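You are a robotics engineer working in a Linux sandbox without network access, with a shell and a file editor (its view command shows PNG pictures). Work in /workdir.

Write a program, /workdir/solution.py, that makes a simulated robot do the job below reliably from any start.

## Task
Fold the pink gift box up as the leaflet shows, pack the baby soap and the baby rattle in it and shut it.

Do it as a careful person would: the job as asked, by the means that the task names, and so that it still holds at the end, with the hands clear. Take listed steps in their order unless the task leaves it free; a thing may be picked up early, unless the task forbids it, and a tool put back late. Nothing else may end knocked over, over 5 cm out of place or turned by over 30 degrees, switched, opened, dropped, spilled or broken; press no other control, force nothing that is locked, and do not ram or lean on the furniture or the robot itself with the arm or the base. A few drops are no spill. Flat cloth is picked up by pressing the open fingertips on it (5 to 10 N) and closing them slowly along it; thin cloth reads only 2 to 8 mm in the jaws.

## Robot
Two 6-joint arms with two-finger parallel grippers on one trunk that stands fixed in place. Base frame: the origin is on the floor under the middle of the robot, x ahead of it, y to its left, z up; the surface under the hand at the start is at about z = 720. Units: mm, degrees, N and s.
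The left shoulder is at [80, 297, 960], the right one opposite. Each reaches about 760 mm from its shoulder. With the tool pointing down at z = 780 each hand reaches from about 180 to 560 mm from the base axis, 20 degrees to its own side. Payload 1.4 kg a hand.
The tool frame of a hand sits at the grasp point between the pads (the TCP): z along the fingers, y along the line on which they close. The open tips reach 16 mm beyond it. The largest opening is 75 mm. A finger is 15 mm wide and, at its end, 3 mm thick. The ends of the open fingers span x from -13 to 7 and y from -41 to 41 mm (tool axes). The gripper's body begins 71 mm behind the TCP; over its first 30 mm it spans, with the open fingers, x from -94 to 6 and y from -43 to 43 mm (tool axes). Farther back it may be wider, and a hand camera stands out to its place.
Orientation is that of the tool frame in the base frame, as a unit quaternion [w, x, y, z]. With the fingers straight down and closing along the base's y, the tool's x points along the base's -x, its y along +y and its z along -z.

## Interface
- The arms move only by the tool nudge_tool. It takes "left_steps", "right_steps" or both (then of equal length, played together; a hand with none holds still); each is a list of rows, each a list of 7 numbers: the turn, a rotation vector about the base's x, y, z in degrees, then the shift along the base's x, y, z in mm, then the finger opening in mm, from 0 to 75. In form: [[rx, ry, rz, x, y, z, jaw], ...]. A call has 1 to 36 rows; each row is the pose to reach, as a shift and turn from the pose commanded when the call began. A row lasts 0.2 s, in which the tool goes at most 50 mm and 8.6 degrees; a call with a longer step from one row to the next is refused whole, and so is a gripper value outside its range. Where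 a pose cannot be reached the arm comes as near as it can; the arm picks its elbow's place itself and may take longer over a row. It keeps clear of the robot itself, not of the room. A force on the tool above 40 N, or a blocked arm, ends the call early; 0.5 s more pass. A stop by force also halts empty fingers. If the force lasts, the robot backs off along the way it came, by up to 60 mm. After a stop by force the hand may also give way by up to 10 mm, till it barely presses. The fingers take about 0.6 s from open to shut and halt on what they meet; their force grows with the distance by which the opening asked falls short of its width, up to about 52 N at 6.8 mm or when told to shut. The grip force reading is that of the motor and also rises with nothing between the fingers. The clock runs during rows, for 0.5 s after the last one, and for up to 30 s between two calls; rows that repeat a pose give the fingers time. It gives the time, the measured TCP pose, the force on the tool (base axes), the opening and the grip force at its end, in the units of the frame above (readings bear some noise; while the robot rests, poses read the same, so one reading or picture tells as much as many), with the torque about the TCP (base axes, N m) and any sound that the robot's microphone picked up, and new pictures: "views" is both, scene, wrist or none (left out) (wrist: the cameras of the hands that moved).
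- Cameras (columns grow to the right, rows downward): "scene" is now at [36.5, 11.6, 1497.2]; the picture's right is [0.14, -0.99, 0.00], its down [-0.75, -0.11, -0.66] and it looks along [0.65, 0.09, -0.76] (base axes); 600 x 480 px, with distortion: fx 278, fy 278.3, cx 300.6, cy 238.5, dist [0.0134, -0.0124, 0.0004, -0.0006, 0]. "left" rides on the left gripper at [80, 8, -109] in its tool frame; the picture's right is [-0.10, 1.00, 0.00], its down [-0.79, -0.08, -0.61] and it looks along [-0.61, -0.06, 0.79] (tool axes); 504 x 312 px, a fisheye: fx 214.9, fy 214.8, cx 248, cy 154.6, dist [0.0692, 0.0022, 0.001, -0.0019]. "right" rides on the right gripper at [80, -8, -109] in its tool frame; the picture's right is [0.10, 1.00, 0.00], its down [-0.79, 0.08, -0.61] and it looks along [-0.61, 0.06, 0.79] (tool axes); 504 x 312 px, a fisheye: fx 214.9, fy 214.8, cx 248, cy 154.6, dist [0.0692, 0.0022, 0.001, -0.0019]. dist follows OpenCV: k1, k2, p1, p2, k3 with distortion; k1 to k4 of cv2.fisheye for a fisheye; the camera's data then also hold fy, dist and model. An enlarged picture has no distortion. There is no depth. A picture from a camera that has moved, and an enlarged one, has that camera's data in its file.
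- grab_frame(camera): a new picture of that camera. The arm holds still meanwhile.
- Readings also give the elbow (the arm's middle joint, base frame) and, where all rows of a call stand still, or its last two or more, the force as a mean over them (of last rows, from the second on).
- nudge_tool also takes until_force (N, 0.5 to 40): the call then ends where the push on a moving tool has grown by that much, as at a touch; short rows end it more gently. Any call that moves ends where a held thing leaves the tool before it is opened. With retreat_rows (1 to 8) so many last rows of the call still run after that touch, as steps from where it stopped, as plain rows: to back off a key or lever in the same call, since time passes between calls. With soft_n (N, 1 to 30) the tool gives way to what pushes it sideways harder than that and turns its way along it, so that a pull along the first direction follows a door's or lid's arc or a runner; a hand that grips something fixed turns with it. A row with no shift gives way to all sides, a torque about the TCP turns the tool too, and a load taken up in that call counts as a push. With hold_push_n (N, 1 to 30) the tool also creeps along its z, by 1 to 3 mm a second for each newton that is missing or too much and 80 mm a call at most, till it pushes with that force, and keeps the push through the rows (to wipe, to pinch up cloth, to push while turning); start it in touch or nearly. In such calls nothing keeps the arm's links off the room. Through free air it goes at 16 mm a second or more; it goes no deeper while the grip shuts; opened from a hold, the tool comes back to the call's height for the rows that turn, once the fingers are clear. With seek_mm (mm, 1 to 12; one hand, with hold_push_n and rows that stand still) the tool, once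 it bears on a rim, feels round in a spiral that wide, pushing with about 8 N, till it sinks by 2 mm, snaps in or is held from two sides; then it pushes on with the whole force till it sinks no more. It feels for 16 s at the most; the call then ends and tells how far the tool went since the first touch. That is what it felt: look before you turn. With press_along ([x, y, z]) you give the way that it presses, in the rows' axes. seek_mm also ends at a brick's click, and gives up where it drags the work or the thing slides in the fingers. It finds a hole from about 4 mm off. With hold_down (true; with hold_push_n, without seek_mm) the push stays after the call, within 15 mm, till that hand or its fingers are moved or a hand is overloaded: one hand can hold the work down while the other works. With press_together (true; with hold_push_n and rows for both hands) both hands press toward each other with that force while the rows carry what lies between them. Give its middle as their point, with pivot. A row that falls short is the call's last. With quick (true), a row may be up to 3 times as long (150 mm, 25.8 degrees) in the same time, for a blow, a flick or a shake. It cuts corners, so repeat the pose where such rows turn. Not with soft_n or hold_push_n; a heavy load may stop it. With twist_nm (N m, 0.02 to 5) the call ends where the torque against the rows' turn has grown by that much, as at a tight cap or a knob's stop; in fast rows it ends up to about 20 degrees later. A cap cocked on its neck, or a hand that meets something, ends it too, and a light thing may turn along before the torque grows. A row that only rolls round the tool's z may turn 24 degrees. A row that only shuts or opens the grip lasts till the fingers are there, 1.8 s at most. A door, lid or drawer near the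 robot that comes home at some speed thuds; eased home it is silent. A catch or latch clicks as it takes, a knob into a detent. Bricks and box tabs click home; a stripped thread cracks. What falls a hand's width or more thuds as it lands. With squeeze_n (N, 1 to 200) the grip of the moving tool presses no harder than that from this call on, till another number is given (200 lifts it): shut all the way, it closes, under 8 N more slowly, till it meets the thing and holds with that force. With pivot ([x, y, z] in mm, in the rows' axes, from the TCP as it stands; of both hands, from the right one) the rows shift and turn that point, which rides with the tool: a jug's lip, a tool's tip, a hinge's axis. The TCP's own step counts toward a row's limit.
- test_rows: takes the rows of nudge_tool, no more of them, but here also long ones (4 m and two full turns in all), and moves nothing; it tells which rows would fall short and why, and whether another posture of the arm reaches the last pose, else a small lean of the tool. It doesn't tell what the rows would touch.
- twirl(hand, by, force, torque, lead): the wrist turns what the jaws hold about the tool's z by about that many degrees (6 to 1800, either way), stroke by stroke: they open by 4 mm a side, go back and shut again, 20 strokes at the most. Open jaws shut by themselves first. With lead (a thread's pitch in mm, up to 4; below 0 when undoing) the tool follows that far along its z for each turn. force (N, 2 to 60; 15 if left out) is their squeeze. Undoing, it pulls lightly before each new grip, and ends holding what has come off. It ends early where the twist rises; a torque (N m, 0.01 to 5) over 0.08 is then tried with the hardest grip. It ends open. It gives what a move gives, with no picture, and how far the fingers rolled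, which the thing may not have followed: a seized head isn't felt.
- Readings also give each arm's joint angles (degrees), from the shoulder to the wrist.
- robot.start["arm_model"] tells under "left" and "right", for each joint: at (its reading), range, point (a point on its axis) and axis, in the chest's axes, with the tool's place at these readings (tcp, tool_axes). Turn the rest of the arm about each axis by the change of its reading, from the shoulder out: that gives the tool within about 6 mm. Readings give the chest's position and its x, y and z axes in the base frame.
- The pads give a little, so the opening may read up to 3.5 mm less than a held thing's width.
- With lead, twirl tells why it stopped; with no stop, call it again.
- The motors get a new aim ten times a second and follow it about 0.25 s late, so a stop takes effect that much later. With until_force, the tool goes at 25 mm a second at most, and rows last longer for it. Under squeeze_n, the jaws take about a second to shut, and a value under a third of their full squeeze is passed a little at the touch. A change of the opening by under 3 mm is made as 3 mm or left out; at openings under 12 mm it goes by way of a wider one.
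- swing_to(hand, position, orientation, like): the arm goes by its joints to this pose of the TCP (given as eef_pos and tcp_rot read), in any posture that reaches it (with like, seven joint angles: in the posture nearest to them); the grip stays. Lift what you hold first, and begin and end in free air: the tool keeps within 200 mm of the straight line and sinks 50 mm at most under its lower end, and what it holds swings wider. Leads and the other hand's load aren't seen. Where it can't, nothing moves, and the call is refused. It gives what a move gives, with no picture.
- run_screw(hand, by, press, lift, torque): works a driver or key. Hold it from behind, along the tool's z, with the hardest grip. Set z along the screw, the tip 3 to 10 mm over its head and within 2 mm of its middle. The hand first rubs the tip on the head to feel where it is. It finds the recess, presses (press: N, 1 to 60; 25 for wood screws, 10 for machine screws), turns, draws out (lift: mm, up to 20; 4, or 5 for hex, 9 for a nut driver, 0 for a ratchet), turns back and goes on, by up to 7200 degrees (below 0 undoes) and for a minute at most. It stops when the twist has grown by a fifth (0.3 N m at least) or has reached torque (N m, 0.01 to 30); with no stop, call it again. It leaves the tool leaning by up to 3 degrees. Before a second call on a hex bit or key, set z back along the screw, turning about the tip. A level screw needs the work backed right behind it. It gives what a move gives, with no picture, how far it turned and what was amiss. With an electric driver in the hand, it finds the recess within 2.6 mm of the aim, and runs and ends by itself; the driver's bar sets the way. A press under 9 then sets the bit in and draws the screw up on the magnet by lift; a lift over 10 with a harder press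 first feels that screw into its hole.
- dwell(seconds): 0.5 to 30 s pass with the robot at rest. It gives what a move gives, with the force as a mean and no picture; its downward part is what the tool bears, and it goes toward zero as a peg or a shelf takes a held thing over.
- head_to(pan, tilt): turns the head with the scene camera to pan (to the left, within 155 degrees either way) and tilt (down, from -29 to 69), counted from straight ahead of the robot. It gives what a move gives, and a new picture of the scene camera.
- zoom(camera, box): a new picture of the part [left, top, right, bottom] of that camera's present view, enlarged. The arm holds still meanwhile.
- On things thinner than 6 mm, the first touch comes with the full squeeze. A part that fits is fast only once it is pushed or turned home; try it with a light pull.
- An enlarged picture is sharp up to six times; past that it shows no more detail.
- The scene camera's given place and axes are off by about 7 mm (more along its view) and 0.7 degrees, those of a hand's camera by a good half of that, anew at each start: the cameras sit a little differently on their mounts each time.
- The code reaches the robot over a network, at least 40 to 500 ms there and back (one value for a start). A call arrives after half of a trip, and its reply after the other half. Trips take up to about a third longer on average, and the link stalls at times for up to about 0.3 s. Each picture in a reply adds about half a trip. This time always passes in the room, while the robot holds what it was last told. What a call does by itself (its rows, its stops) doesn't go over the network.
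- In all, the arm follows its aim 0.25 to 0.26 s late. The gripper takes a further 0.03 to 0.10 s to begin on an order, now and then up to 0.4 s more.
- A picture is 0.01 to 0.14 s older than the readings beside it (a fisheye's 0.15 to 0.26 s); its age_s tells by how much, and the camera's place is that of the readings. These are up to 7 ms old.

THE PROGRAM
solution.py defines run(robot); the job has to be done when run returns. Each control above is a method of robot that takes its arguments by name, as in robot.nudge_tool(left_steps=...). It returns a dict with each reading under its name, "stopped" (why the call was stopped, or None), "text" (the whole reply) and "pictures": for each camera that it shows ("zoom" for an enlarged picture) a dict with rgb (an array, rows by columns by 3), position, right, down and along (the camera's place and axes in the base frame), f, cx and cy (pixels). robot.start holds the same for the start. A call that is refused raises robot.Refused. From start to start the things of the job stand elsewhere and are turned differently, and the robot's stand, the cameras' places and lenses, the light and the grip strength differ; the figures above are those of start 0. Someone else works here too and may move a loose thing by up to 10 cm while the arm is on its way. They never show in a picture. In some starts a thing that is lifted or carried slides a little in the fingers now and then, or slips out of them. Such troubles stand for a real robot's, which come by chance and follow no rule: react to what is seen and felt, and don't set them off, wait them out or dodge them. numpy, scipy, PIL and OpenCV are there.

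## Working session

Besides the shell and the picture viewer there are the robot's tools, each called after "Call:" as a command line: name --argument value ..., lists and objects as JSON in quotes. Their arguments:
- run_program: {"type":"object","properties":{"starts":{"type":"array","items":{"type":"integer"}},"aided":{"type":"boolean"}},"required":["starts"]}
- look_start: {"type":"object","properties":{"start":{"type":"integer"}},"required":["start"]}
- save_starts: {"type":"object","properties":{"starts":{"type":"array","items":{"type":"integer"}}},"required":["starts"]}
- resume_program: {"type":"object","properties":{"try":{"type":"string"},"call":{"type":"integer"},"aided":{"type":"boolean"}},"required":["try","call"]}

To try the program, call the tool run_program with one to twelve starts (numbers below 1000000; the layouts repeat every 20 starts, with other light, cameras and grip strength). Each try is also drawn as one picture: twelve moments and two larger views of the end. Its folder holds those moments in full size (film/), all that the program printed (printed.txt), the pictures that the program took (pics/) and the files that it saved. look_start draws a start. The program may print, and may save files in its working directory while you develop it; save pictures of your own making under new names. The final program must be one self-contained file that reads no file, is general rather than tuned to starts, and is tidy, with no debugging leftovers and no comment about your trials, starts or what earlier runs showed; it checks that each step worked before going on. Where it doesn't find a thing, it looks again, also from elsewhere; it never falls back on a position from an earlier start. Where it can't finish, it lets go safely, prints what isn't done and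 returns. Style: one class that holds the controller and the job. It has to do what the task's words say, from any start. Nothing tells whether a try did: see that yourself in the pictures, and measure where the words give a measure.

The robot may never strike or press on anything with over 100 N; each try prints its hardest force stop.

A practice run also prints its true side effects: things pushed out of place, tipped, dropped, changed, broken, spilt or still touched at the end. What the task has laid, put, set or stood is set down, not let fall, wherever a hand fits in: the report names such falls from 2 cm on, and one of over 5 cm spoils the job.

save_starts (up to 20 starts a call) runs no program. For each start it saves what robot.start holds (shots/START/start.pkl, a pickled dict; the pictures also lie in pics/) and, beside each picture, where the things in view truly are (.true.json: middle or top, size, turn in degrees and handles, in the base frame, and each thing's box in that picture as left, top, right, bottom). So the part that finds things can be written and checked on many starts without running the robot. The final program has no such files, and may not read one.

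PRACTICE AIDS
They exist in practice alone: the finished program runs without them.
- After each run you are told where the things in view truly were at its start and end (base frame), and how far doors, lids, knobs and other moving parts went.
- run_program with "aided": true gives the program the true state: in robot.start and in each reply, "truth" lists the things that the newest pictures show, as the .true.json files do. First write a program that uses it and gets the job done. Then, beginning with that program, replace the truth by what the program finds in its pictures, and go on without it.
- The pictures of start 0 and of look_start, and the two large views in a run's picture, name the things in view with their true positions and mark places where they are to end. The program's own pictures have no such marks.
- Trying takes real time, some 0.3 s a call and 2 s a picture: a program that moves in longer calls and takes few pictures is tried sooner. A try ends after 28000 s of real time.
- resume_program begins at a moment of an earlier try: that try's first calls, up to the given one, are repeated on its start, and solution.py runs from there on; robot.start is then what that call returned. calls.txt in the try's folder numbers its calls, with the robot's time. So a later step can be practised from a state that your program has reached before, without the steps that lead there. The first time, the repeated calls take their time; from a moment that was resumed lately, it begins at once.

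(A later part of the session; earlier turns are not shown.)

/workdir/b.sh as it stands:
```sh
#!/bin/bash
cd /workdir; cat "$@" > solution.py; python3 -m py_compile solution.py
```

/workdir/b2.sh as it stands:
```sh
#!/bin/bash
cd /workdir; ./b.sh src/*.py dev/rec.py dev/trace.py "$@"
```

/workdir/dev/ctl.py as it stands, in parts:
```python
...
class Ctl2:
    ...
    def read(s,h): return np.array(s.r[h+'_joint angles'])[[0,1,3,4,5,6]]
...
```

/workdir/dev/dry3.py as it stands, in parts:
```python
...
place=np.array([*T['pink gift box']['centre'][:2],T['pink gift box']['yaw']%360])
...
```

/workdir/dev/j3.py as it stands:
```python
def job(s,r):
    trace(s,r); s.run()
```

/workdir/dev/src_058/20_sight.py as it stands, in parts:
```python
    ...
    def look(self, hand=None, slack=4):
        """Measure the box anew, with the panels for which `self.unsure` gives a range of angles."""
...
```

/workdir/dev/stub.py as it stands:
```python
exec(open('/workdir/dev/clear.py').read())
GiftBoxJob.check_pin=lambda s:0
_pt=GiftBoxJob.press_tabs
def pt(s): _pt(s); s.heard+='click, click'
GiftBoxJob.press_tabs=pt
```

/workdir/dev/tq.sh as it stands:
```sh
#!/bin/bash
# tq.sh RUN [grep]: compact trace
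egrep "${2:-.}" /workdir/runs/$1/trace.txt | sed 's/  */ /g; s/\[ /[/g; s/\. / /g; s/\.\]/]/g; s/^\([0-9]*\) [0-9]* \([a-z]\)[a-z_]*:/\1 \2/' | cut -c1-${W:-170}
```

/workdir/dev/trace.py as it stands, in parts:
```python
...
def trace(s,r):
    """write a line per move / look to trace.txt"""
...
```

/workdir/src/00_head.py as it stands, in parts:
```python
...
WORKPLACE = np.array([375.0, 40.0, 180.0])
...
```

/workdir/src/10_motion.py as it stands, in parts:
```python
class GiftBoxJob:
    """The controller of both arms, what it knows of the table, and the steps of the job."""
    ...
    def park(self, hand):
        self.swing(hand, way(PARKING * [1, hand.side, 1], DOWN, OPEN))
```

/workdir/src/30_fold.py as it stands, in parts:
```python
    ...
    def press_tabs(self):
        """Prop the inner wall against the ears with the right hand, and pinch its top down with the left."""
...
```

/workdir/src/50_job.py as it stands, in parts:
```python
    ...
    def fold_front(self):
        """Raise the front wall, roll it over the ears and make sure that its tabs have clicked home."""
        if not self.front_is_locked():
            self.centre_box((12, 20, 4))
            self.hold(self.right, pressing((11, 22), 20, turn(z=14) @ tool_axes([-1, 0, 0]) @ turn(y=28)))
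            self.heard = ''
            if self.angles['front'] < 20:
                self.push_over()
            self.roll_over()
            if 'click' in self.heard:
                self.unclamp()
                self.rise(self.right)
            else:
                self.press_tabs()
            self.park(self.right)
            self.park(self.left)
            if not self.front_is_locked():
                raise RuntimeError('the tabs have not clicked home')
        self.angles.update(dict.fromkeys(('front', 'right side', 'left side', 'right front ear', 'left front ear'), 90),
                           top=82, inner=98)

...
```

```bash
cd /workdir; cat > dev/stub2.py <<'EOF'
exec(open('/workdir/dev/stub.py').read())
OFF=np.array(eval(os.environ['OFF']),float)
_cb=GiftBoxJob.centre_box
def cb(s,slack=(16,25,4)):
    if os.environ.get('TURN'):
        s.place=WORKPLACE+OFF; _cb(s,(30,40,1)); print('centre',{k:round(v) for k,v in s.angles.items() if abs(v)>1 and k in('inner','right side','left side','front','right back ear')},s.place.round())
    s.place=WORKPLACE+OFF
GiftBoxJob.centre_box=cb
EOF
n=0; for o in "0,0,7" "0,0,-7" "16,25,4" "16,-25,-4" "-16,25,-4" "-16,-25,4" "-16,25,4" "16,-25,4"; do echo $o; done | xargs -P2 -I{} sh -c 'OFF={} python3 dev/dry3.py 4 /workdir/dev/stub2.py > /tmp/off_{}.txt 2>&1'; for f in /tmp/off_*.txt; do echo "== $f"; egrep "Trouble|Not done|shut\.$|Error" $f | sort | uniq -c | cut -c1-150; grep "'gap'" $f | python3 -c "
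import sys
o=[]
for l in sys.stdin:
    k,v=l.split(' ',1); v=eval(v,{'np':__import__('numpy')})
    if v['gap']<8 or v['trunk']<8: o.append(f\"{k} gap{v['gap']} tr{v['trunk']}\")
print('; '.join(o))"; done
```

```text
== /tmp/off_-16,-25,4.txt
      1 The box is folded, packed and shut.
fold_up:left0 gap289 tr5; land:left0 gap290 tr4; pinch_up:left0 gap295 tr4; reach_down:left2 gap131 tr5; pinch_ear:left2 gap102 tr6; press_tabs:right4 gap14 tr5
== /tmp/off_-16,25,-4.txt
      1 146 TROUBLE RuntimeError('the right hand cannot reach [348.  36. 817.]') ['fold_front:1571', 'hold:935', 'hover:921', 'swing:637', 'joints_for
      1 150 TROUBLE RuntimeError('the right hand cannot reach [348.  36. 817.]') ['fold_front:1571', 'hold:935', 'hover:921', 'swing:637', 'joints_for
      1 154 TROUBLE RuntimeError('the right hand cannot reach [348.  36. 817.]') ['fold_front:1571', 'hold:935', 'hover:921', 'swing:637', 'joints_for
      1 158 TROUBLE RuntimeError('the right hand cannot reach [348.  36. 817.]') ['fold_front:1571', 'hold:935', 'hover:921', 'swing:637', 'joints_for
      1 162 TROUBLE RuntimeError('the right hand cannot reach [348.  36. 817.]') ['fold_front:1571', 'hold:935', 'hover:921', 'swing:637', 'joints_for
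      1 Not done: lock the front wall; fold the wings and the flap; raise the back wall; pack the things; shut the lid
      5 Trouble in the step "lock the front wall": the right hand cannot reach [348.  36. 817.]
land:left0 gap357 tr7; reach_down:right0 gap81 tr5; pinch_ear:right0 gap58 tr6
== /tmp/off_-16,25,4.txt
      1 The box is folded, packed and shut.
fold_up:left0 gap341 tr5; land:left0 gap341 tr4; pinch_up:left0 gap347 tr4; reach_down:left2 gap131 tr5; pinch_ear:left2 gap102 tr6; press_tabs:right4 gap14 tr5
== /tmp/off_0,0,-7.txt
      1 The box is folded, packed and shut.
press_tabs:right4 gap14 tr3; fold_up:right4 gap382 tr6
== /tmp/off_0,0,7.txt
      1 The box is folded, packed and shut.

== /tmp/off_16,-25,-4.txt
      1 The box is folded, packed and shut.

== /tmp/off_16,-25,4.txt
      1 The box is folded, packed and shut.

== /tmp/off_16,25,4.txt
      1 The box is folded, packed and shut.
```

```bash
cd /workdir; sed -i 's/    s.place=WORKPLACE+OFF$/    s.place=WORKPLACE+(OFF*slack if os.environ.get("REL") else OFF)/' dev/stub2.py; rm /tmp/off_*; for a in 1.2 -1.2; do for b in 1.2 -1.2; do for c in 1.2 -1.2; do echo $a,$b,$c; done; done; done | xargs -P2 -I{} sh -c 'REL=1 OFF={} python3 dev/dry3.py 4 /workdir/dev/stub2.py > /tmp/off_{}.txt 2>&1'; cat > dev/offrep.sh <<'EOF'
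for f in /tmp/off_*.txt; do echo "== $f"; egrep "^Trouble|Not done|shut\.$|^[A-Za-z]*Error|^centre" $f | uniq -c | cut -c1-150; grep "'gap'" $f | python3 -c "
import sys
o=[]
for l in sys.stdin:
    k,v=l.split(' ',1); v=eval(v,{'np':__import__('numpy')})
    if v['gap']<8 or v['trunk']<4: o.append(f\"{k} gap{v['gap']} tr{v['trunk']}\")
print('; '.join(o))"; done
EOF
bash dev/offrep.sh
```

```text
== /tmp/off_-1.2,-1.2,-1.2.txt
      1 The box is folded, packed and shut.
reach_down:right0 gap81 tr1; pinch_ear:right0 gap58 tr2; press_tabs:right4 gap14 tr-8; fold_up:right4 gap415 tr-1; land:right4 gap415 tr1
== /tmp/off_-1.2,-1.2,1.2.txt
      1 The box is folded, packed and shut.
fold_up:left0 gap283 tr1; land:left0 gap283 tr0; pinch_up:left0 gap289 tr1; reach_down:left2 gap131 tr1; pinch_ear:left2 gap102 tr2
== /tmp/off_-1.2,1.2,-1.2.txt
      5 Trouble in the step "lock the front wall": the right hand cannot reach [349.  36. 817.]
      1 Not done: lock the front wall; fold the wings and the flap; raise the back wall; pack the things; shut the lid
reach_down:right0 gap81 tr1; pinch_ear:right0 gap58 tr2
== /tmp/off_-1.2,1.2,1.2.txt
      1 The box is folded, packed and shut.
fold_up:left0 gap345 tr1; land:left0 gap345 tr0; pinch_up:left0 gap350 tr1; reach_down:left2 gap131 tr1; pinch_ear:left2 gap102 tr2
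== /tmp/off_1.2,-1.2,-1.2.txt
      1 The box is folded, packed and shut.

== /tmp/off_1.2,-1.2,1.2.txt
      1 The box is folded, packed and shut.

== /tmp/off_1.2,1.2,-1.2.txt
      1 The box is folded, packed and shut.

== /tmp/off_1.2,1.2,1.2.txt
      1 The box is folded, packed and shut.
```

```bash
cd /workdir; sed -i 's/self.centre_box((12, 20, 4))/self.centre_box((10, 14, 4))/' src/50_job.py; ./b2.sh dev/j3.py; rm /tmp/off_*; for o in 0,0,4 8,-10,-4; do echo $o; done | xargs -P2 -I{} sh -c 'TURN=1 OFF={} python3 dev/dry3.py 4 /workdir/dev/stub2.py > /tmp/off_{}.txt 2>&1'; bash dev/offrep.sh; cat dev/mkres2.py; ls dev/j*.py; cat dev/j4.py dev/j5.py 2>/dev/null | head -40
```

```text
== /tmp/off_0,0,4.txt
      2 centre {} [375.  40. 180.]
      1 centre {'inner': 12} [375.  40. 180.]
      1 centre {'inner': 12, 'right side': 88, 'right back ear': -38} [375.  40. 180.]
      1 centre {'inner': 12, 'right side': 88, 'right back ear': -38, 'left side': 88} [375.  40. 180.]
      2 centre {'inner': 12, 'right side': 90, 'right back ear': 88, 'left side': 90} [375.  40. 180.]
      8 centre {'front': 90, 'inner': 98, 'right side': 90, 'right back ear': 88, 'left side': 90} [375.  40. 180.]
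      1 The box is folded, packed and shut.

== /tmp/off_8,-10,-4.txt
      2 centre {} [375.  40. 180.]
      1 centre {'inner': 12} [375.  40. 180.]
      1 centre {'inner': 12, 'right side': 88, 'right back ear': -38} [375.  40. 180.]
      1 centre {'inner': 12, 'right side': 88, 'right back ear': -38, 'left side': 88} [375.  40. 180.]
      2 centre {'inner': 12, 'right side': 90, 'right back ear': 88, 'left side': 90} [375.  40. 180.]
      8 centre {'front': 90, 'inner': 98, 'right side': 90, 'right back ear': 88, 'left side': 90} [375.  40. 180.]
      1 The box is folded, packed and shut.

"""python3 dev/mkres2.py RUNDIR:CALL ... -> dev/res.py (states after those calls, picked by the robot's time)"""
import sys,pickle,base64,zlib
out={}
for a in sys.argv[1:]:
    run,call=a.split(':'); d=pickle.load(open(f'runs/{run}/rec.pkl','rb')); n=int(call)-d.get('n0',0); log=d['log']
    st=dict(log[n]['state'] if n<len(log) else d['end']); st['hands']=log[n-1]['state']['hands']
    reply=[l['reply'] for l in log[:n] if 'left_opening' in l['reply']][-1]
    print(a,log[n-1]['call'],log[n-1]['where'][-6:],log[n-1]['reply'].get('stopped'),reply['time_s'])
    out[reply['time_s']]=dict(state=st,true=log[n-1]['true'],n=int(call),reply=reply)
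blob=base64.b64encode(zlib.compress(pickle.dumps(out))).decode()
open('dev/res.py','w').write(f'''
RES={blob!r}
def run(robot):
    import base64,zlib
    d=pickle.loads(zlib.decompress(base64.b64decode(RES)))
    d=min(d.values(),key=lambda d:norm(np.subtract(d['reply']['left_joint angles']+d['reply']['right_joint angles'],robot.start['left_joint angles']+robot.start['right_joint angles']))+abs(d['reply']['time_s']-robot.start['time_s'])/10); st=d['state']
    r=Rec(robot); r.true={{**d['true'],**r.true}}; r.n=d['n']; s=Dev.__new__(Dev); r.job=s
    s.robot=r; s.reply={{**d['reply'],**robot.start}}
    s.left,s.right=s.hands=tuple(SimpleNamespace(**h,views=[]) for h in st.pop('hands'))
    s.overview=SimpleNamespace(**st.pop('overview'),pink=np.zeros((480,600))); s.things=[SimpleNamespace(**{{**t,'outline':rim(np.array(mirrored(t['outline']),float))}},hand=h,place=p) for t,h,p in zip((SOAP,RATTLE),s.hands,st.pop('places'))]; vars(s).update(st)
    try: job(s,r)
    except Exception as e: print('FAIL',r.n,repr(e),[f'{{x.name}}:{{x.lineno}}' for x in traceback.extract_tb(e.__traceback__)][1:])
    finally: pickle.dump(dict(log=r.log,n0=d['n'],end=s.state()),open('rec.pkl','wb'))
''')
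dev/j1.py
dev/j2.py
dev/j3.py
dev/j4.py
def job(s,r):
    trace(s,r); s.camera(); s.heard=''
    s.push_over(); s.roll_over(); s.camera(); s.press_tabs(); s.park(s.right); s.park(s.left); s.look(); print(repr(s.heard))
```

```bash
cd /workdir; cat > dev/j4.py <<'EOF'
def job(s,r):
    trace(s,r); s.heard=''
    s.press_tabs(); s.park(s.right); s.park(s.left); s.look(); print(repr(s.heard))
EOF
python3 dev/mkres2.py 059_start28:516 059_start25:486 059_start23:480 059_start20:523; ./b2.sh dev/j4.py dev/res.py
```

```text
059_start28:516 nudge_tool ['roll_over', 'work', 'go', 'wrapped', 'play', 'send'] None 810.7
059_start25:486 nudge_tool ['roll_over', 'work', 'go', 'wrapped', 'play', 'send'] None 1008.6
059_start23:480 nudge_tool ['roll_over', 'work', 'go', 'wrapped', 'play', 'send'] None 808.3
059_start20:523 nudge_tool ['roll_over', 'work', 'go', 'wrapped', 'play', 'send'] None 872.8
```

Call:
resume_program --try "059_start28" --call 516 --aided true

```text
start 28: the program ran to its end; ended at 856 s after 21 calls; force stops 0; side effects: none; picture: runs/060_start28/film.png
truly, at the start (base frame, mm): pink gift box middle [301.0, 37.0, 721.0], turned 159.0 degrees; baby soap middle [496.0, 259.0, 729.0], turned 179.0 degrees; pink gift box inside top [300.0, 36.0, 723.0], turned 159.0 degrees; baby rattle middle [519.0, -275.0, 729.0], turned 177.0 degrees; screwdriver middle [580.0, -419.0, 731.0], turned 84.0 degrees; cabinet top panel middle [234.0, -765.0, 740.0], turned -94.0 degrees; pink gift box lid flap middle [207.0, -210.0, 721.0], turned to 0.0 degrees (shut 90.0, open 0.0); pink gift box inner wall middle [355.0, 180.0, 721.0], turned to 0.0 degrees (shut 90.0, open 0.0); pink gift box right front ear middle [228.0, 164.0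, 721.0], turned to -0.0 degrees (shut 90.0, open 0.0); pink gift box left lid wing middle [330.0, -171.0, 721.0], turned to 0.0 degrees (shut 90.0, open 0.0); pink gift box wall top middle [345.0, 152.0, 721.0], turned to -0.0 degrees (shut 90.0, open 0.0); screwdriver middle [618.0, 501.0, 733.0], turned 42.0 degrees; pink gift box front wall middle [334.0, 124.0, 721.0], turned to -0.0 degrees (shut 90.0, open 0.0); pink gift box lid middle [236.0, -132.0, 721.0], turned to -0.0 degrees (shut 90.0, open 0.0)
truly, at the end (base frame, mm): pink gift box middle [375.0, 40.0, 722.0], turned -179.0 degrees; baby soap middle [397.0, 392.0, 729.0], turned 89.0 degrees; pink gift box inside top [375.0, 38.0, 723.0], turned -179.0 degrees; baby rattle middle [401.0, -393.0, 729.0], turned 90.0 degrees; pink gift box lid flap middle [381.0, -225.0, 722.0], turned to 0.1 degrees (shut 90.0, open 0.0); screwdriver middle [580.0, -419.0, 731.0], turned 84.0 degrees; pink gift box right lid wing middle [277.0, -146.0, 722.0], turned to 0.0 degrees (shut 90.0, open 0.0); pink gift box wall top middle [374.0, 104.0, 775.0], turned to 81.0 degrees (shut 90.0, open 0.0); pink gift box lid middle [379.0, -141.0, 721.0], turned to 0.2 degrees (shut 90.0, open 0.0); pink gift box right front ear middle [316.0, 102.0, 749.0], turned to 89.6 degrees (shut 90.0, open 0.0); pink gift box front wall middle [374.0, 107.0, 748.0], turned to 89.5 degrees (shut 90.0, open 0.0); pink gift box inner wall middle [374.0, 100.0, 749.0], turned to 98.1 degrees (shut 90.0, open 0.0); screwdriver middle [618.0, 501.0, 733.0], turned 42.0 degrees; pink gift box left front ear middle [432.0, 105.0, 749.0], turned to 89.6 degrees (shut 90.0, open 0.0); cabinet top panel middle [234.0, -765.0, 740.0], turned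 -94.0 degrees; pink gift box left lid wing middle [481.0, -142.0, 722.0], turned to 0.0 degrees (shut 90.0, open 0.0)
truly, parts that move: pink gift box lid flap turns from 90 (shut) to 0 (open) degrees: 0 at the start, 0 to 0.1 on the way, 0.1 at the end; pink gift box inner wall turns from 90 (shut) to 0 (open) degrees: 0 at the start, 0 to 126.8 on the way, 98.1 at the end; pink gift box right front ear turns from 90 (shut) to 0 (open) degrees: -0 at the start, -42 to 91.9 on the way, 89.6 at the end; pink gift box left lid wing turns from 90 (shut) to 0 (open) degrees: 0 at the start, 0 to 0.1 on the way, 0 at the end; pink gift box wall top turns from 90 (shut) to 0 (open) degrees: -0 at the start, -0.1 to 81 on the way, 81 at the end; pink gift box front wall turns from 90 (shut) to 0 (open) degrees: -0 at the start, -0.1 to 90.6 on the way, 89.5 at the end; pink gift box lid turns from 90 (shut) to 0 (open) degrees: -0 at the start, -0.1 to 0.5 on the way, 0.2 at the end; pink gift box right side turns from 90 (shut) to 0 (open) degrees: -0 at the start, -0 to 150.2 on the way, 88.8 at the end
NOTE 526 835.6  ['heard: click, click']
'click, click'
```

```bash
cd /workdir; W=150 dev/tq.sh 060_start28
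```

```text
517 p1188 r [1 70 96][5 72 96] j4 g0 F[1 1 -2] [374 41 -179] inner=120.6 eFR=90 top=58.9 front=90.5 sR=87.8 eFL=90 eBL=87.3 sL=87.8 eBR=82.4 
518 p1189 r [66 25 109][70 42 95] j21 g0 F[-2 -2 -1] [374 41 -179] 
519 p1190 r [54 -44 28][57 -27 14] j21 g0 F[1 3 2] [374 41 -179] 
520 p1191 r [48 -60 19][51 -44 5] j20 g0 F[2 12 26] [373 42 -180] 
521 p1192 l [-38 -69 24][-37 -59 24] j8 g40 F[3 0 -2] [373 42 -180] inner=120.1 
522 p1193 l [-37 -76 24][-37 -51 24] j24 g0 F[1 -1 0] [373 42 -180] inner=119.4 
523 p1194 l [-38 -78 72][-37 -53 71] j24 g0 F[2 0 -2] [373 42 -180] 
524 p1195 l [-12 -96 36][-13 -78 71] j39 g0 F[0 0 2] [373 42 -180] 
525 p1196 l [-12 -67 16][-12 -49 55] j41 g12 F[3 -9 20] [373 42 -180] inner=108.3 top=71.1 sR=88.4 sL=88.4 
526 p1202 r [49 -60 17][52 -44 3] j21 g0 F[2 18 15] [373 42 -180] inner=99.6 top=80.8 front=90 click, click
527 p1203 l [-12 -68 15][-12 -50 53] j41 g12 F[4 -3 19] r [48 -61 18][51 -45 4] j20 g0 F[3 4 5] [373 42 -180] 
528 p1204 r [54 -42 21][55 -32 13] j11 g0 F[-1 -3 -4] [374 42 -180] inner=98.1 front=89.5 
529 p1205 r [63 26 107][64 32 102] j6 g0 F[-3 -2 -2] [374 42 -180] 
530 p1206 l [-15 -114 69][-15 -95 110] j44 g0 F[1 0 -3] [375 40 -179] 
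532 849 r [92 421 204][96 497 205] j75 g0 F[0 -1 -3] [375 40 -179] 
534 853 l [68 -415 201][70 -338 203] j75 g0 F[1 1 -2] [375 40 -179] 
537 LOOK [1] err [1.8 -1.2 0.3] front=87(90) top=6(81) inner=5(98) eBR=87(82) 
```

Call:
resume_program --try "059_start25" --call 486 --aided true

```text
start 25: the program ran to its end; ended at 1061 s after 19 calls; force stops 0; side effects: none; picture: runs/061_start25/film.png
truly, at the start (base frame, mm): pink gift box middle [320.0, 15.0, 721.0], turned 177.0 degrees; baby soap middle [537.0, 290.0, 729.0], turned -20.0 degrees; pink gift box inside top [320.0, 13.0, 723.0], turned 177.0 degrees; baby rattle middle [499.0, -276.0, 729.0], turned -74.0 degrees; right pink door pivot pin middle [458.0, 749.0, 866.0], slid to -0.0 (shut 0.0, open 8.0); cabinet top panel middle [284.0, -765.0, 740.0], turned -94.0 degrees; screwdriver middle [630.0, -419.0, 731.0], turned 84.0 degrees; pink gift box lid flap middle [308.0, -250.0, 721.0], turned to 0.0 degrees (shut 90.0, open 0.0); screwdriver middle [668.0, 501.0, 733.0], turned 42.0 degrees; loose right pink cabinet door middle [642.0, 777.0, 855.0], turned 132.0 degrees; pink gift box lid middle [312.0, -166.0, 721.0], turned to -0.0 degrees (shut 90.0, open 0.0); pink gift box left lid wing middle [413.0, -174.0, 721.0], turned to 0.0 degrees (shut 90.0, open 0.0); pink gift box inner wall middle [327.0, 167.0, 721.0], turned to -0.0 degrees (shut 90.0, open 0.0); pink gift box right lid wing middle [210.0, -165.0, 721.0], turned to 0.0 degrees (shut 90.0, open 0.0); pink gift box wall top middle [326.0, 138.0, 721.0], turned to -0.0 degrees (shut 90.0, open 0.0)
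truly, at the end (base frame, mm): pink gift box middle [373.0, 37.0, 722.0], turned -180.0 degrees; baby soap middle [403.0, 396.0, 729.0], turned 90.0 degrees; pink gift box inside top [373.0, 35.0, 723.0], turned -180.0 degrees; baby rattle middle [407.0, -390.0, 729.0], turned -90.0 degrees; pink gift box lid flap middle [374.0, -228.0, 722.0], turned to 0.1 degrees (shut 90.0, open 0.0); pink gift box right lid wing middle [272.0, -148.0, 722.0], turned to 0.0 degrees (shut 90.0, open 0.0); screwdriver middle [630.0, -419.0, 731.0], turned 84.0 degrees; pink gift box lid middle [373.0, -145.0, 721.0], turned to 0.3 degrees (shut 90.0, open 0.0); pink gift box wall top middle [372.0, 100.0, 775.0], turned to 81.0 degrees (shut 90.0, open 0.0); pink gift box right front ear middle [315.0, 100.0, 749.0], turned to 89.6 degrees (shut 90.0, open 0.0); right pink door pivot pin middle [458.0, 749.0, 866.0], slid to -0.0 (shut 0.0, open 8.0); pink gift box front wall middle [372.0, 104.0, 748.0], turned to 89.5 degrees (shut 90.0, open 0.0); pink gift box inner wall middle [372.0, 96.0, 749.0], turned to 98.1 degrees (shut 90.0, open 0.0); cabinet top panel middle [284.0, -765.0, 740.0], turned -94.0 degrees; pink gift box left lid wing middle [475.0, -147.0, 722.0], turned to 0.0 degrees (shut 90.0, open 0.0); pink gift box left front ear middle [430.0, 100.0, 749.0], turned to 89.6 degrees (shut 90.0, open 0.0)
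truly, parts that move: right pink door pivot pin slides from 0 (shut) to 8 (open) mm: -0 at the start, -0 to -0 on the way, -0 at the end; pink gift box lid flap turns from 90 (shut) to 0 (open) degrees: 0 at the start, 0 to 0.1 on the way, 0.1 at the end; pink gift box lid turns from 90 (shut) to 0 (open) degrees: -0 at the start, -0.1 to 0.5 on the way, 0.3 at the end; pink gift box left lid wing turns from 90 (shut) to 0 (open) degrees: 0 at the start, 0 to 0 on the way, 0 at the end; pink gift box inner wall turns from 90 (shut) to 0 (open) degrees: -0 at the start, -0 to 127 on the way, 98.1 at the end; pink gift box right lid wing turns from 90 (shut) to 0 (open) degrees: 0 at the start, 0 to 0 on the way, 0 at the end; pink gift box wall top turns from 90 (shut) to 0 (open) degrees: -0 at the start, -0.1 to 81 on the way, 81 at the end; pink gift box front wall turns from 90 (shut) to 0 (open) degrees: -0 at the start, -0.1 to 90.6 on the way, 89.5 at the end
NOTE 496 1037.8  ['heard: click, click']
'click, click'
```

```bash
cd /workdir; ./b2.sh dev/j3.py; rm -rf dev/src_062; cp -r src dev/src_062; python3 dev/dry3.py 4 /workdir/dev/stub.py | egrep -v "'gap'|PLAN"
```

```text
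The box is folded, packed and shut.
ok 4 882.4999999999992
```

Call:
run_program --starts '[43,47,55,56,58,41,44,49,51,53,54,57]' --aided true

```text
start 43: the program ran to its end; ended at 1619 s after 841 calls; force stops 1, the hardest at 40 N; side effects: none; picture: runs/062_start43/film.png
truly, at the start (base frame, mm): pink gift box middle [440.0, 99.0, 721.0], turned -179.0 degrees; baby soap middle [569.0, 346.0, 729.0], turned -48.0 degrees; pink gift box inside top [440.0, 97.0, 723.0], turned -179.0 degrees; baby rattle middle [534.0, -269.0, 729.0], turned -54.0 degrees; pink gift box right lid wing middle [341.0, -87.0, 721.0], turned to 0.0 degrees (shut 90.0, open 0.0); pink gift box right back ear middle [328.0, 5.0, 721.0], turned to 0.0 degrees (shut 90.0, open 0.0); pink gift box lid middle [442.0, -82.0, 721.0], turned to -0.0 degrees (shut 90.0, open 0.0); pink gift box lid flap middle [443.0, -166.0, 721.0], turned to 0.0 degrees (shut 90.0, open 0.0); pink gift box back wall middle [441.0, 6.0, 721.0], turned to -0.0 degrees (shut 90.0, open 0.0); pink gift box right side middle [326.0, 97.0, 721.0], turned to -0.0 degrees (shut 90.0, open 0.0); pink gift box left lid wing middle [544.0, -84.0, 721.0], turned to 0.0 degrees (shut 90.0, open 0.0); pink gift box left back ear middle [554.0, 8.0, 721.0], turned to 0.0 degrees (shut 90.0, open 0.0); pink gift box right front ear middle [325.0, 190.0, 721.0], turned to -0.0 degrees (shut 90.0, open 0.0); pink gift box left side middle [553.0, 101.0, 721.0], turned to -0.0 degrees (shut 90.0, open 0.0); pink gift box front wall middle [438.0, 192.0, 721.0], turned to -0.0 degrees (shut 90.0, open 0.0); pink gift box inner wall middle [437.0, 252.0, 721.0], turned to -0.0 degrees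 (shut 90.0, open 0.0)
truly, at the end (base frame, mm): pink gift box middle [378.0, 31.0, 721.0], turned 180.0 degrees; cabinet top panel middle [334.0, -715.0, 740.0], turned -94.0 degrees; pink gift box wall top middle [379.0, 94.0, 774.0], turned to 92.9 degrees (shut 90.0, open 0.0); pink gift box right front ear middle [322.0, 95.0, 747.0], turned to 89.6 degrees (shut 90.0, open 0.0); pink gift box front wall middle [379.0, 98.0, 748.0], turned to 89.5 degrees (shut 90.0, open 0.0); pink gift box inner wall middle [378.0, 91.0, 748.0], turned to 86.3 degrees (shut 90.0, open 0.0); pink gift box lid flap middle [378.0, 86.0, 748.0], turned to 85.5 degrees (shut 90.0, open 0.0); screwdriver middle [680.0, -368.0, 731.0], turned 84.0 degrees; pink gift box right side middle [292.0, 31.0, 748.0], turned to 91.3 degrees (shut 90.0, open 0.0); pink gift box right back ear middle [321.0, -32.0, 747.0], turned to 89.5 degrees (shut 90.0, open 0.0); pink gift box right lid wing middle [297.0, 27.0, 753.0], turned to 91.2 degrees (shut 90.0, open 0.0); pink gift box back wall middle [378.0, -37.0, 748.0], turned to 87.7 degrees (shut 90.0, open 0.0); pink gift box lid middle [378.0, 24.0, 772.0], turned to 94.3 degrees (shut 90.0, open 0.0)
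truly, parts that move: pink gift box right lid wing turns from 90 (shut) to 0 (open) degrees: 0 at the start, 0 to 158.6 on the way, 91.2 at the end; pink gift box right back ear turns from 90 (shut) to 0 (open) degrees: 0 at the start, -62.2 to 169.4 on the way, 89.5 at the end; pink gift box lid turns from 90 (shut) to 0 (open) degrees: -0 at the start, -0.2 to 94.3 on the way, 94.3 at the end; pink gift box lid flap turns from 90 (shut) to 0 (open) degrees: 0 at the start, 0 to 111.1 on the way, 85.5 at the end; pink gift box back wall turns from 90 (shut) to 0 (open) degrees: -0 at the start, -1.3 to 90.5 on the way, 87.7 at the end; pink gift box right side turns from 90 (shut) to 0 (open) degrees: -0 at the start, -0 to 155.9 on the way, 91.3 at the end; pink gift box left lid wing turns from 90 (shut) to 0 (open) degrees: 0 at the start, 0 to 162.9 on the way, 94.4 at the end; pink gift box left back ear turns from 90 (shut) to 0 (open) degrees: 0 at the start, -72.2 to 160.9 on the way, 89.5 at the end
 passed its limit at 40 N (the reading ['stopped in row 21 (left hand): the force on the tool passed its limit at 40 N (the readings are from after the stop); the commanded pose is now the me']
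Trouble in the step "fold up the sides": stopped in row 21 (left hand): the force on the tool passed its limit at 40 N (the readings are from after the stop); the commanded pose is now the measured one
   at call 225
NOTE 331 592.5 stopped in row 17 (left hand): the arm was blocked; the commanded pose is now the measured ['stopped in row 17 (left hand): the arm was blocked; the commanded pose is now the measured one']
NOTE 332 595.1 stopped in row 4 (left hand): the arm was blocked (hand on something outside); the command ['stopped in row 4 (left hand): the arm was blocked (hand on something outside); the commanded pose is now the measured one']
NOTE 345 618.5 stopped in row 20 (left hand): the arm was blocked (hand on something outside); the comman ['stopped in row 20 (left hand): the arm was blocked (hand on something outside); the commanded pose is now the measured one']
NOTE 359 644.9 stopped in row 23 (left hand): the arm was blocked (hand on something outside); the comman ['stopped in row 23 (left hand): the arm was blocked (hand on something outside); the commanded pose is now the measured one']
NOTE 360 647.2 stopped in row 5 (left hand): the arm was blocked (hand on something outside); the command ['stopped in row 5 (left hand): the arm was blocked (hand on something outside); the commanded pose is now the measured one']
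NOTE 545 1009.7 stopped in row 8 (left hand): the held thing left the tool; the commanded pose is now the  ['stopped in row 8 (left hand): the held thing left the tool; the commanded pose is now the measured one']
NOTE 547 1012.7 stopped in row 2 (left hand): the held thing left the tool; the commanded pose is now the  ['stopped in row 2 (left hand): the held thing left the tool; the commanded pose is now the measured one']
NOTE 549 1016.0 stopped in row 2 (left hand): the held thing left the tool; the commanded pose is now the  ['stopped in row 2 (left hand): the held thing left the tool; the commanded pose is now the measured one']
NOTE 555 1030.4  ['heard: click, click']
NOTE 624 1184.7 stopped in row 10 (right hand): the arm was blocked (hand on something outside); the comma ['stopped in row 10 (right hand): the arm was blocked (hand on something outside); the commanded pose is now the measured one']
The box is folded, packed and shut.

start 47: the program ran to its end; ended at 1413 s after 844 calls; force stops 1, the hardest at 40 N; side effects: none; picture: runs/062_start47/film.png
truly, at the start (base frame, mm): pink gift box middle [302.0, 32.0, 721.0], turned -158.0 degrees; baby soap middle [493.0, 285.0, 729.0], turned -11.0 degrees; pink gift box inside top [302.0, 30.0, 723.0], turned -158.0 degrees; baby rattle middle [470.0, -316.0, 729.0], turned -69.0 degrees; right pink door pivot pin middle [408.0, 749.0, 866.0], slid to -0.0 (shut 0.0, open 8.0); screwdriver middle [580.0, -419.0, 731.0], turned 84.0 degrees; pink gift box inner wall middle [245.0, 174.0, 721.0], turned to -0.0 degrees (shut 90.0, open 0.0); pink gift box lid flap middle [400.0, -214.0, 721.0], turned to 0.0 degrees (shut 90.0, open 0.0); pink gift box right lid wing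 middle [276.0, -177.0, 721.0], turned to 0.0 degrees (shut 90.0, open 0.0); pink gift box wall top middle [256.0, 146.0, 721.0], turned to -0.0 degrees (shut 90.0, open 0.0); pink gift box left front ear middle [372.0, 160.0, 721.0], turned to -0.0 degrees (shut 90.0, open 0.0); cabinet top panel middle [234.0, -765.0, 740.0], turned -94.0 degrees; screwdriver middle [618.0, 501.0, 733.0], turned 42.0 degrees; pink gift box front wall middle [267.0, 119.0, 721.0], turned to -0.0 degrees (shut 90.0, open 0.0); pink gift box lid middle [369.0, -136.0, 721.0], turned to -0.0 degrees (shut 90.0, open 0.0); pink gift box right back ear middle [231.0, -96.0, 721.0], turned to 0.0 degrees (shut 90.0, open 0.0)
truly, at the end (base frame, mm): pink gift box middle [380.0, 30.0, 721.0], turned 177.0 degrees; screwdriver middle [580.0, -419.0, 731.0], turned 84.0 degrees; pink gift box wall top middle [383.0, 94.0, 775.0], turned to 87.1 degrees (shut 90.0, open 0.0); screwdriver middle [618.0, 501.0, 733.0], turned 42.0 degrees; pink gift box front wall middle [383.0, 97.0, 748.0], turned to 89.5 degrees (shut 90.0, open 0.0); pink gift box inner wall middle [383.0, 90.0, 749.0], turned to 92.1 degrees (shut 90.0, open 0.0); pink gift box lid flap middle [383.0, 86.0, 750.0], turned to 86.3 degrees (shut 90.0, open 0.0); cabinet top panel middle [234.0, -765.0, 740.0], turned -94.0 degrees; pink gift box right back ear middle [321.0, -30.0, 747.0], turned to 89.5 degrees (shut 90.0, open 0.0); pink gift box right side middle [295.0, 34.0, 748.0], turned to 91.4 degrees (shut 90.0, open 0.0); pink gift box back wall middle [377.0, -37.0, 748.0], turned to 87.7 degrees (shut 90.0, open 0.0); pink gift box right lid wing middle [298.0, 30.0, 753.0], turned to 89.8 degrees (shut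 90.0, open 0.0); pink gift box lid middle [380.0, 23.0, 773.0], turned to 93.5 degrees (shut 90.0, open 0.0)
truly, parts that move: right pink door pivot pin slides from 0 (shut) to 8 (open) mm: -0 at the start, -0 to -0 on the way, -0 at the end; pink gift box inner wall turns from 90 (shut) to 0 (open) degrees: -0 at the start, -0 to 109.3 on the way, 92.1 at the end; pink gift box lid flap turns from 90 (shut) to 0 (open) degrees: 0 at the start, 0 to 111.6 on the way, 86.3 at the end; pink gift box right lid wing turns from 90 (shut) to 0 (open) degrees: 0 at the start, 0 to 157 on the way, 89.8 at the end; pink gift box wall top turns from 90 (shut) to 0 (open) degrees: -0 at the start, -0.1 to 96.4 on the way, 87.1 at the end; pink gift box left front ear turns from 90 (shut) to 0 (open) degrees: -0 at the start, -70.6 to 162.8 on the way, 89.6 at the end; pink gift box front wall turns from 90 (shut) to 0 (open) degrees: -0 at the start, -0.1 to 90.6 on the way, 89.5 at the end; pink gift box lid turns from 90 (shut) to 0 (open) degrees: -0 at the start, -0.6 to 93.5 on the way, 93.5 at the end
NOTE 265 384.5 stopped in row 10 (left hand): the force on the tool passed its limit at 40 N (the reading ['stopped in row 10 (left hand): the force on the tool passed its limit at 40 N (the readings are from after the stop); the commanded pose is now the me']
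Trouble in the step "fold up the sides": stopped in row 10 (left hand): the force on the tool passed its limit at 40 N (the readings are from after the stop); the commanded pose is now the measured one
   at call 265
NOTE 353 557.6 stopped in row 20 (left hand): the arm was blocked (hand on something outside); the comman ['stopped in row 20 (left hand): the arm was blocked (hand on something outside); the commanded pose is now the measured one']
NOTE 424 672.1 stopped in row 18 (right hand): the held thing left the tool; the commanded pose is now th ['stopped in row 18 (right hand): the held thing left the tool; the commanded pose is now the measured one']
NOTE 588 944.3  ['heard: click, click']
The box is folded, packed and shut.

start 55: the program ran to its end; ended at 1551 s after 897 calls; force stops 0; side effects: none; picture: runs/062_start55/film.png
truly, at the start (base frame, mm): pink gift box middle [365.0, 31.0, 721.0], turned -155.0 degrees; baby soap middle [562.0, 244.0, 729.0], turned -156.0 degrees; pink gift box inside top [365.0, 30.0, 723.0], turned -155.0 degrees; baby rattle middle [603.0, -325.0, 729.0], turned 7.0 degrees; cabinet top panel middle [334.0, -765.0, 740.0], turned -94.0 degrees; screwdriver middle [680.0, -419.0, 731.0], turned 84.0 degrees; pink gift box inner wall middle [299.0, 169.0, 721.0], turned to -0.0 degrees (shut 90.0, open 0.0); pink gift box right lid wing middle [352.0, -179.0, 721.0], turned to 0.0 degrees (shut 90.0, open 0.0); pink gift box lid flap middle [479.0, -208.0, 721.0], turned to 0.0 degrees (shut 90.0, open 0.0); pink gift box wall top middle [312.0, 143.0, 721.0], turned to -0.0 degrees (shut 90.0, open 0.0); pink gift box left front ear middle [427.0, 164.0, 721.0], turned to -0.0 degrees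 (shut 90.0, open 0.0); pink gift box front wall middle [325.0, 116.0, 721.0], turned to -0.0 degrees (shut 90.0, open 0.0)
truly, at the end (base frame, mm): pink gift box middle [377.0, 40.0, 721.0], turned 178.0 degrees; pink gift box wall top middle [379.0, 104.0, 775.0], turned to 83.1 degrees (shut 90.0, open 0.0); pink gift box right front ear middle [323.0, 106.0, 748.0], turned to 89.6 degrees (shut 90.0, open 0.0); pink gift box front wall middle [380.0, 107.0, 748.0], turned to 89.5 degrees (shut 90.0, open 0.0); pink gift box inner wall middle [379.0, 100.0, 749.0], turned to 96.0 degrees (shut 90.0, open 0.0); pink gift box lid flap middle [379.0, 96.0, 749.0], turned to 86.1 degrees (shut 90.0, open 0.0); cabinet top panel middle [334.0, -765.0, 740.0], turned -94.0 degrees; screwdriver middle [680.0, -419.0, 731.0], turned 84.0 degrees; pink gift box right side middle [291.0, 44.0, 748.0], turned to 90.4 degrees (shut 90.0, open 0.0); pink gift box right lid wing middle [296.0, 39.0, 753.0], turned to 91.3 degrees (shut 90.0, open 0.0); pink gift box lid middle [377.0, 33.0, 773.0], turned to 93.7 degrees (shut 90.0, open 0.0); pink gift box right back ear middle [318.0, -21.0, 748.0], turned to 89.5 degrees (shut 90.0, open 0.0); pink gift box back wall middle [375.0, -27.0, 748.0], turned to 87.7 degrees (shut 90.0, open 0.0)
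truly, parts that move: pink gift box inner wall turns from 90 (shut) to 0 (open) degrees: -0 at the start, -0 to 109.1 on the way, 96 at the end; pink gift box right lid wing turns from 90 (shut) to 0 (open) degrees: 0 at the start, 0 to 157.8 on the way, 91.3 at the end; pink gift box lid flap turns from 90 (shut) to 0 (open) degrees: 0 at the start, 0 to 111.7 on the way, 86.1 at the end; pink gift box wall top turns from 90 (shut) to 0 (open) degrees: -0 at the start, -0.1 to 97.3 on the way, 83.1 at the end; pink gift box left front ear turns from 90 (shut) to 0 (open) degrees: -0 at the start, -65.5 to 162.7 on the way, 89.6 at the end; pink gift box front wall turns from 90 (shut) to 0 (open) degrees: -0 at the start, -0 to 90.5 on the way, 89.5 at the end; pink gift box right front ear turns from 90 (shut) to 0 (open) degrees: -0 at the start, -67.7 to 166.4 on the way, 89.6 at the end; pink gift box left side turns from 90 (shut) to 0 (open) degrees: -0 at the start, -0 to 157 on the way, 89.7 at the end
NOTE 80 117.5 stopped in row 2 (right hand): the held thing left the tool; the commanded pose is now the ['stopped in row 2 (right hand): the held thing left the tool; the commanded pose is now the measured one']
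Trouble in the step "make room": stopped in row 2 (right hand): the held thing left the tool; the commanded pose is now the measured one
   at call 80
NOTE 349 587.2 stopped in row 17 (left hand): the arm was blocked (hand on something outside); the comman ['stopped in row 17 (left hand): the arm was blocked (hand on something outside); the commanded pose is now the measured one']
NOTE 363 608.9 stopped in row 20 (left hand): the arm was blocked (hand on something outside); the comman ['stopped in row 20 (left hand): the arm was blocked (hand on something outside); the commanded pose is now the measured one']
NOTE 561 945.4 stopped in row 2 (left hand): the held thing left the tool; the commanded pose is now the  ['stopped in row 2 (left hand): the held thing left the tool; the commanded pose is now the measured one']
NOTE 563 948.3 stopped in row 2 (left hand): the held thing left the tool; the commanded pose is now the  ['stopped in row 2 (left hand): the held thing left the tool; the commanded pose is now the measured one']
NOTE 575 978.5  ['heard: click, click']
NOTE 645 1109.0 stopped in row 10 (right hand): the arm was blocked (hand on something outside); the comma ['stopped in row 10 (right hand): the arm was blocked (hand on something outside); the commanded pose is now the measured one']
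NOTE 646 1110.7 stopped in row 3 (right hand): the arm was blocked (hand on something outside); the comman ['stopped in row 3 (right hand): the arm was blocked (hand on something outside); the commanded pose is now the measured one']
Trouble in the step "pack the things": the baby soap is not between the fingers
   at call 764
NOTE 814 1410.7 stopped in row 4 (right hand): the held thing left the tool; the commanded pose is now the ['stopped in row 4 (right hand): the held thing left the tool; the commanded pose is now the measured one']
Trouble in the step "pack the things": stopped in row 4 (right hand): the held thing left the tool; the commanded pose is now the measured one
   at call 814
The box is folded, packed and shut.

start 56: the program ran to its end; ended at 210 s after 125 calls; force stops 0; side effects: none; picture: runs/062_start56/film.png
truly, at the start (base frame, mm): pink gift box middle [306.0, 33.0, 721.0], turned 162.0 degrees; baby soap middle [462.0, 365.0, 729.0], turned -127.0 degrees; pink gift box inside top [305.0, 31.0, 723.0], turned 162.0 degrees; baby rattle middle [489.0, -197.0, 729.0], turned 134.0 degrees; pink gift box inner wall middle [354.0, 177.0, 721.0], turned to -0.0 degrees (shut 90.0, open 0.0); pink gift box wall top middle [345.0, 150.0, 721.0], turned to -0.0 degrees (shut 90.0, open 0.0); pink gift box left back ear middle [384.0, -91.0, 721.0], turned to 0.0 degrees (shut 90.0, open 0.0); pink gift box left lid wing middle [344.0, -174.0, 721.0], turned to 0.0 degrees (shut 90.0, open 0.0); pink gift box front wall middle [335.0, 121.0, 721.0], turned to -0.0 degrees (shut 90.0, open 0.0); pink gift box back wall middle [276.0, -56.0, 721.0], turned to -0.0 degrees (shut 90.0, open 0.0); pink gift box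 left front ear middle [442.0, 85.0, 721.0], turned to -0.0 degrees (shut 90.0, open 0.0); pink gift box lid middle [248.0, -139.0, 721.0], turned to -0.0 degrees (shut 90.0, open 0.0); pink gift box right front ear middle [228.0, 156.0, 721.0], turned to -0.0 degrees (shut 90.0, open 0.0); pink gift box left side middle [413.0, -3.0, 721.0], turned to -0.0 degrees (shut 90.0, open 0.0); pink gift box lid flap middle [222.0, -218.0, 721.0], turned to 0.0 degrees (shut 90.0, open 0.0); pink gift box right side middle [198.0, 68.0, 721.0], turned to -0.0 degrees (shut 90.0, open 0.0)
truly, at the end (base frame, mm): pink gift box middle [306.0, 33.0, 721.0], turned 162.0 degrees; baby soap middle [462.0, 365.0, 729.0], turned -127.0 degrees; pink gift box inside top [305.0, 31.0, 723.0], turned 162.0 degrees; baby rattle middle [489.0, -197.0, 729.0], turned 134.0 degrees; pink gift box lid flap middle [222.0, -218.0, 721.0], turned to 0.0 degrees (shut 90.0, open 0.0); pink gift box left lid wing middle [344.0, -174.0, 721.0], turned to 0.0 degrees (shut 90.0, open 0.0); pink gift box inner wall middle [354.0, 177.0, 721.0], turned to -0.0 degrees (shut 90.0, open 0.0); pink gift box lid middle [248.0, -139.0, 721.0], turned to -0.0 degrees (shut 90.0, open 0.0); pink gift box right front ear middle [228.0, 156.0, 721.0], turned to -0.0 degrees (shut 90.0, open 0.0); screwdriver middle [630.0, -369.0, 731.0], turned 84.0 degrees; cabinet top panel middle [284.0, -715.0, 740.0], turned -94.0 degrees; pink gift box wall top middle [345.0, 150.0, 721.0], turned to -0.0 degrees (shut 90.0, open 0.0); pink gift box front wall middle [335.0, 121.0, 721.0], turned to -0.0 degrees (shut 90.0, open 0.0); pink gift box left back ear middle [384.0, -91.0, 721.0], turned to 0.0 degrees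 (shut 90.0, open 0.0); pink gift box right lid wing middle [151.0, -110.0, 721.0], turned to 0.0 degrees (shut 90.0, open 0.0); pink gift box back wall middle [276.0, -56.0, 721.0], turned to -0.0 degrees (shut 90.0, open 0.0)
truly, parts that move: pink gift box inner wall turns from 90 (shut) to 0 (open) degrees: -0 at the start, -0 to -0 on the way, -0 at the end; pink gift box wall top turns from 90 (shut) to 0 (open) degrees: -0 at the start, -0 to -0 on the way, -0 at the end; pink gift box left back ear turns from 90 (shut) to 0 (open) degrees: 0 at the start, 0 to 0 on the way, 0 at the end; pink gift box left lid wing turns from 90 (shut) to 0 (open) degrees: 0 at the start, 0 to 0 on the way, 0 at the end; pink gift box front wall turns from 90 (shut) to 0 (open) degrees: -0 at the start, -0 to -0 on the way, -0 at the end; pink gift box back wall turns from 90 (shut) to 0 (open) degrees: -0 at the start, -0 to -0 on the way, -0 at the end; pink gift box left front ear turns from 90 (shut) to 0 (open) degrees: -0 at the start, -0 to -0 on the way, -0 at the end; pink gift box lid turns from 90 (shut) to 0 (open) degrees: -0 at the start, -0 to -0 on the way, -0 at the end
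Trouble in the step "make room": the fingers have not got down beside the baby rattle
   at call 51
Trouble in the step "make room": the fingers have not got down beside the baby rattle
   at call 68
Trouble in the step "make room": the fingers have not got down beside the baby rattle
   at call 85
Trouble in the step "make room": the fingers have not got down beside the baby rattle
   at call 102
Trouble in the step "make room": the fingers have not got down beside the baby rattle
   at call 119
Not done: make room; lay out the blank; fold up the sides; fold in the ears; lock the front wall; fold the wings and the flap; raise the back wall; pack the things; shut the lid

start 58: the program ran to its end; ended at 1390 s after 790 calls; force stops 0; side effects: none; picture: runs/062_start58/film.png
truly, at the start (base frame, mm): pink gift box middle [348.0, -11.0, 721.0], turned 142.0 degrees; baby soap middle [473.0, 218.0, 729.0], turned -17.0 degrees; pink gift box inside top [347.0, -12.0, 723.0], turned 142.0 degrees; baby rattle middle [481.0, -349.0, 729.0], turned -93.0 degrees; pink gift box left back ear middle [380.0, -153.0, 721.0], turned to 0.0 degrees (shut 90.0, open 0.0); pink gift box left lid wing middle [315.0, -219.0, 721.0], turned to 0.0 degrees (shut 90.0, open 0.0); pink gift box back wall middle [291.0, -84.0, 721.0], turned to -0.0 degrees (shut 90.0, open 0.0); pink gift box lid middle [237.0, -154.0, 721.0], turned to -0.0 degrees (shut 90.0, open 0.0); pink gift box left side middle [437.0, -80.0, 721.0], turned to -0.0 degrees (shut 90.0, open 0.0); pink gift box lid flap middle [186.0, -220.0, 721.0], turned to 0.0 degrees (shut 90.0, open 0.0); pink gift box right lid wing middle [155.0, -94.0, 721.0], turned to 0.0 degrees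 (shut 90.0, open 0.0); pink gift box left front ear middle [494.0, -7.0, 721.0], turned to -0.0 degrees (shut 90.0, open 0.0); pink gift box right back ear middle [202.0, -14.0, 721.0], turned to 0.0 degrees (shut 90.0, open 0.0); pink gift box front wall middle [405.0, 63.0, 721.0], turned to -0.0 degrees (shut 90.0, open 0.0); pink gift box right side middle [259.0, 59.0, 721.0], turned to -0.0 degrees (shut 90.0, open 0.0); pink gift box wall top middle [424.0, 86.0, 721.0], turned to -0.0 degrees (shut 90.0, open 0.0)
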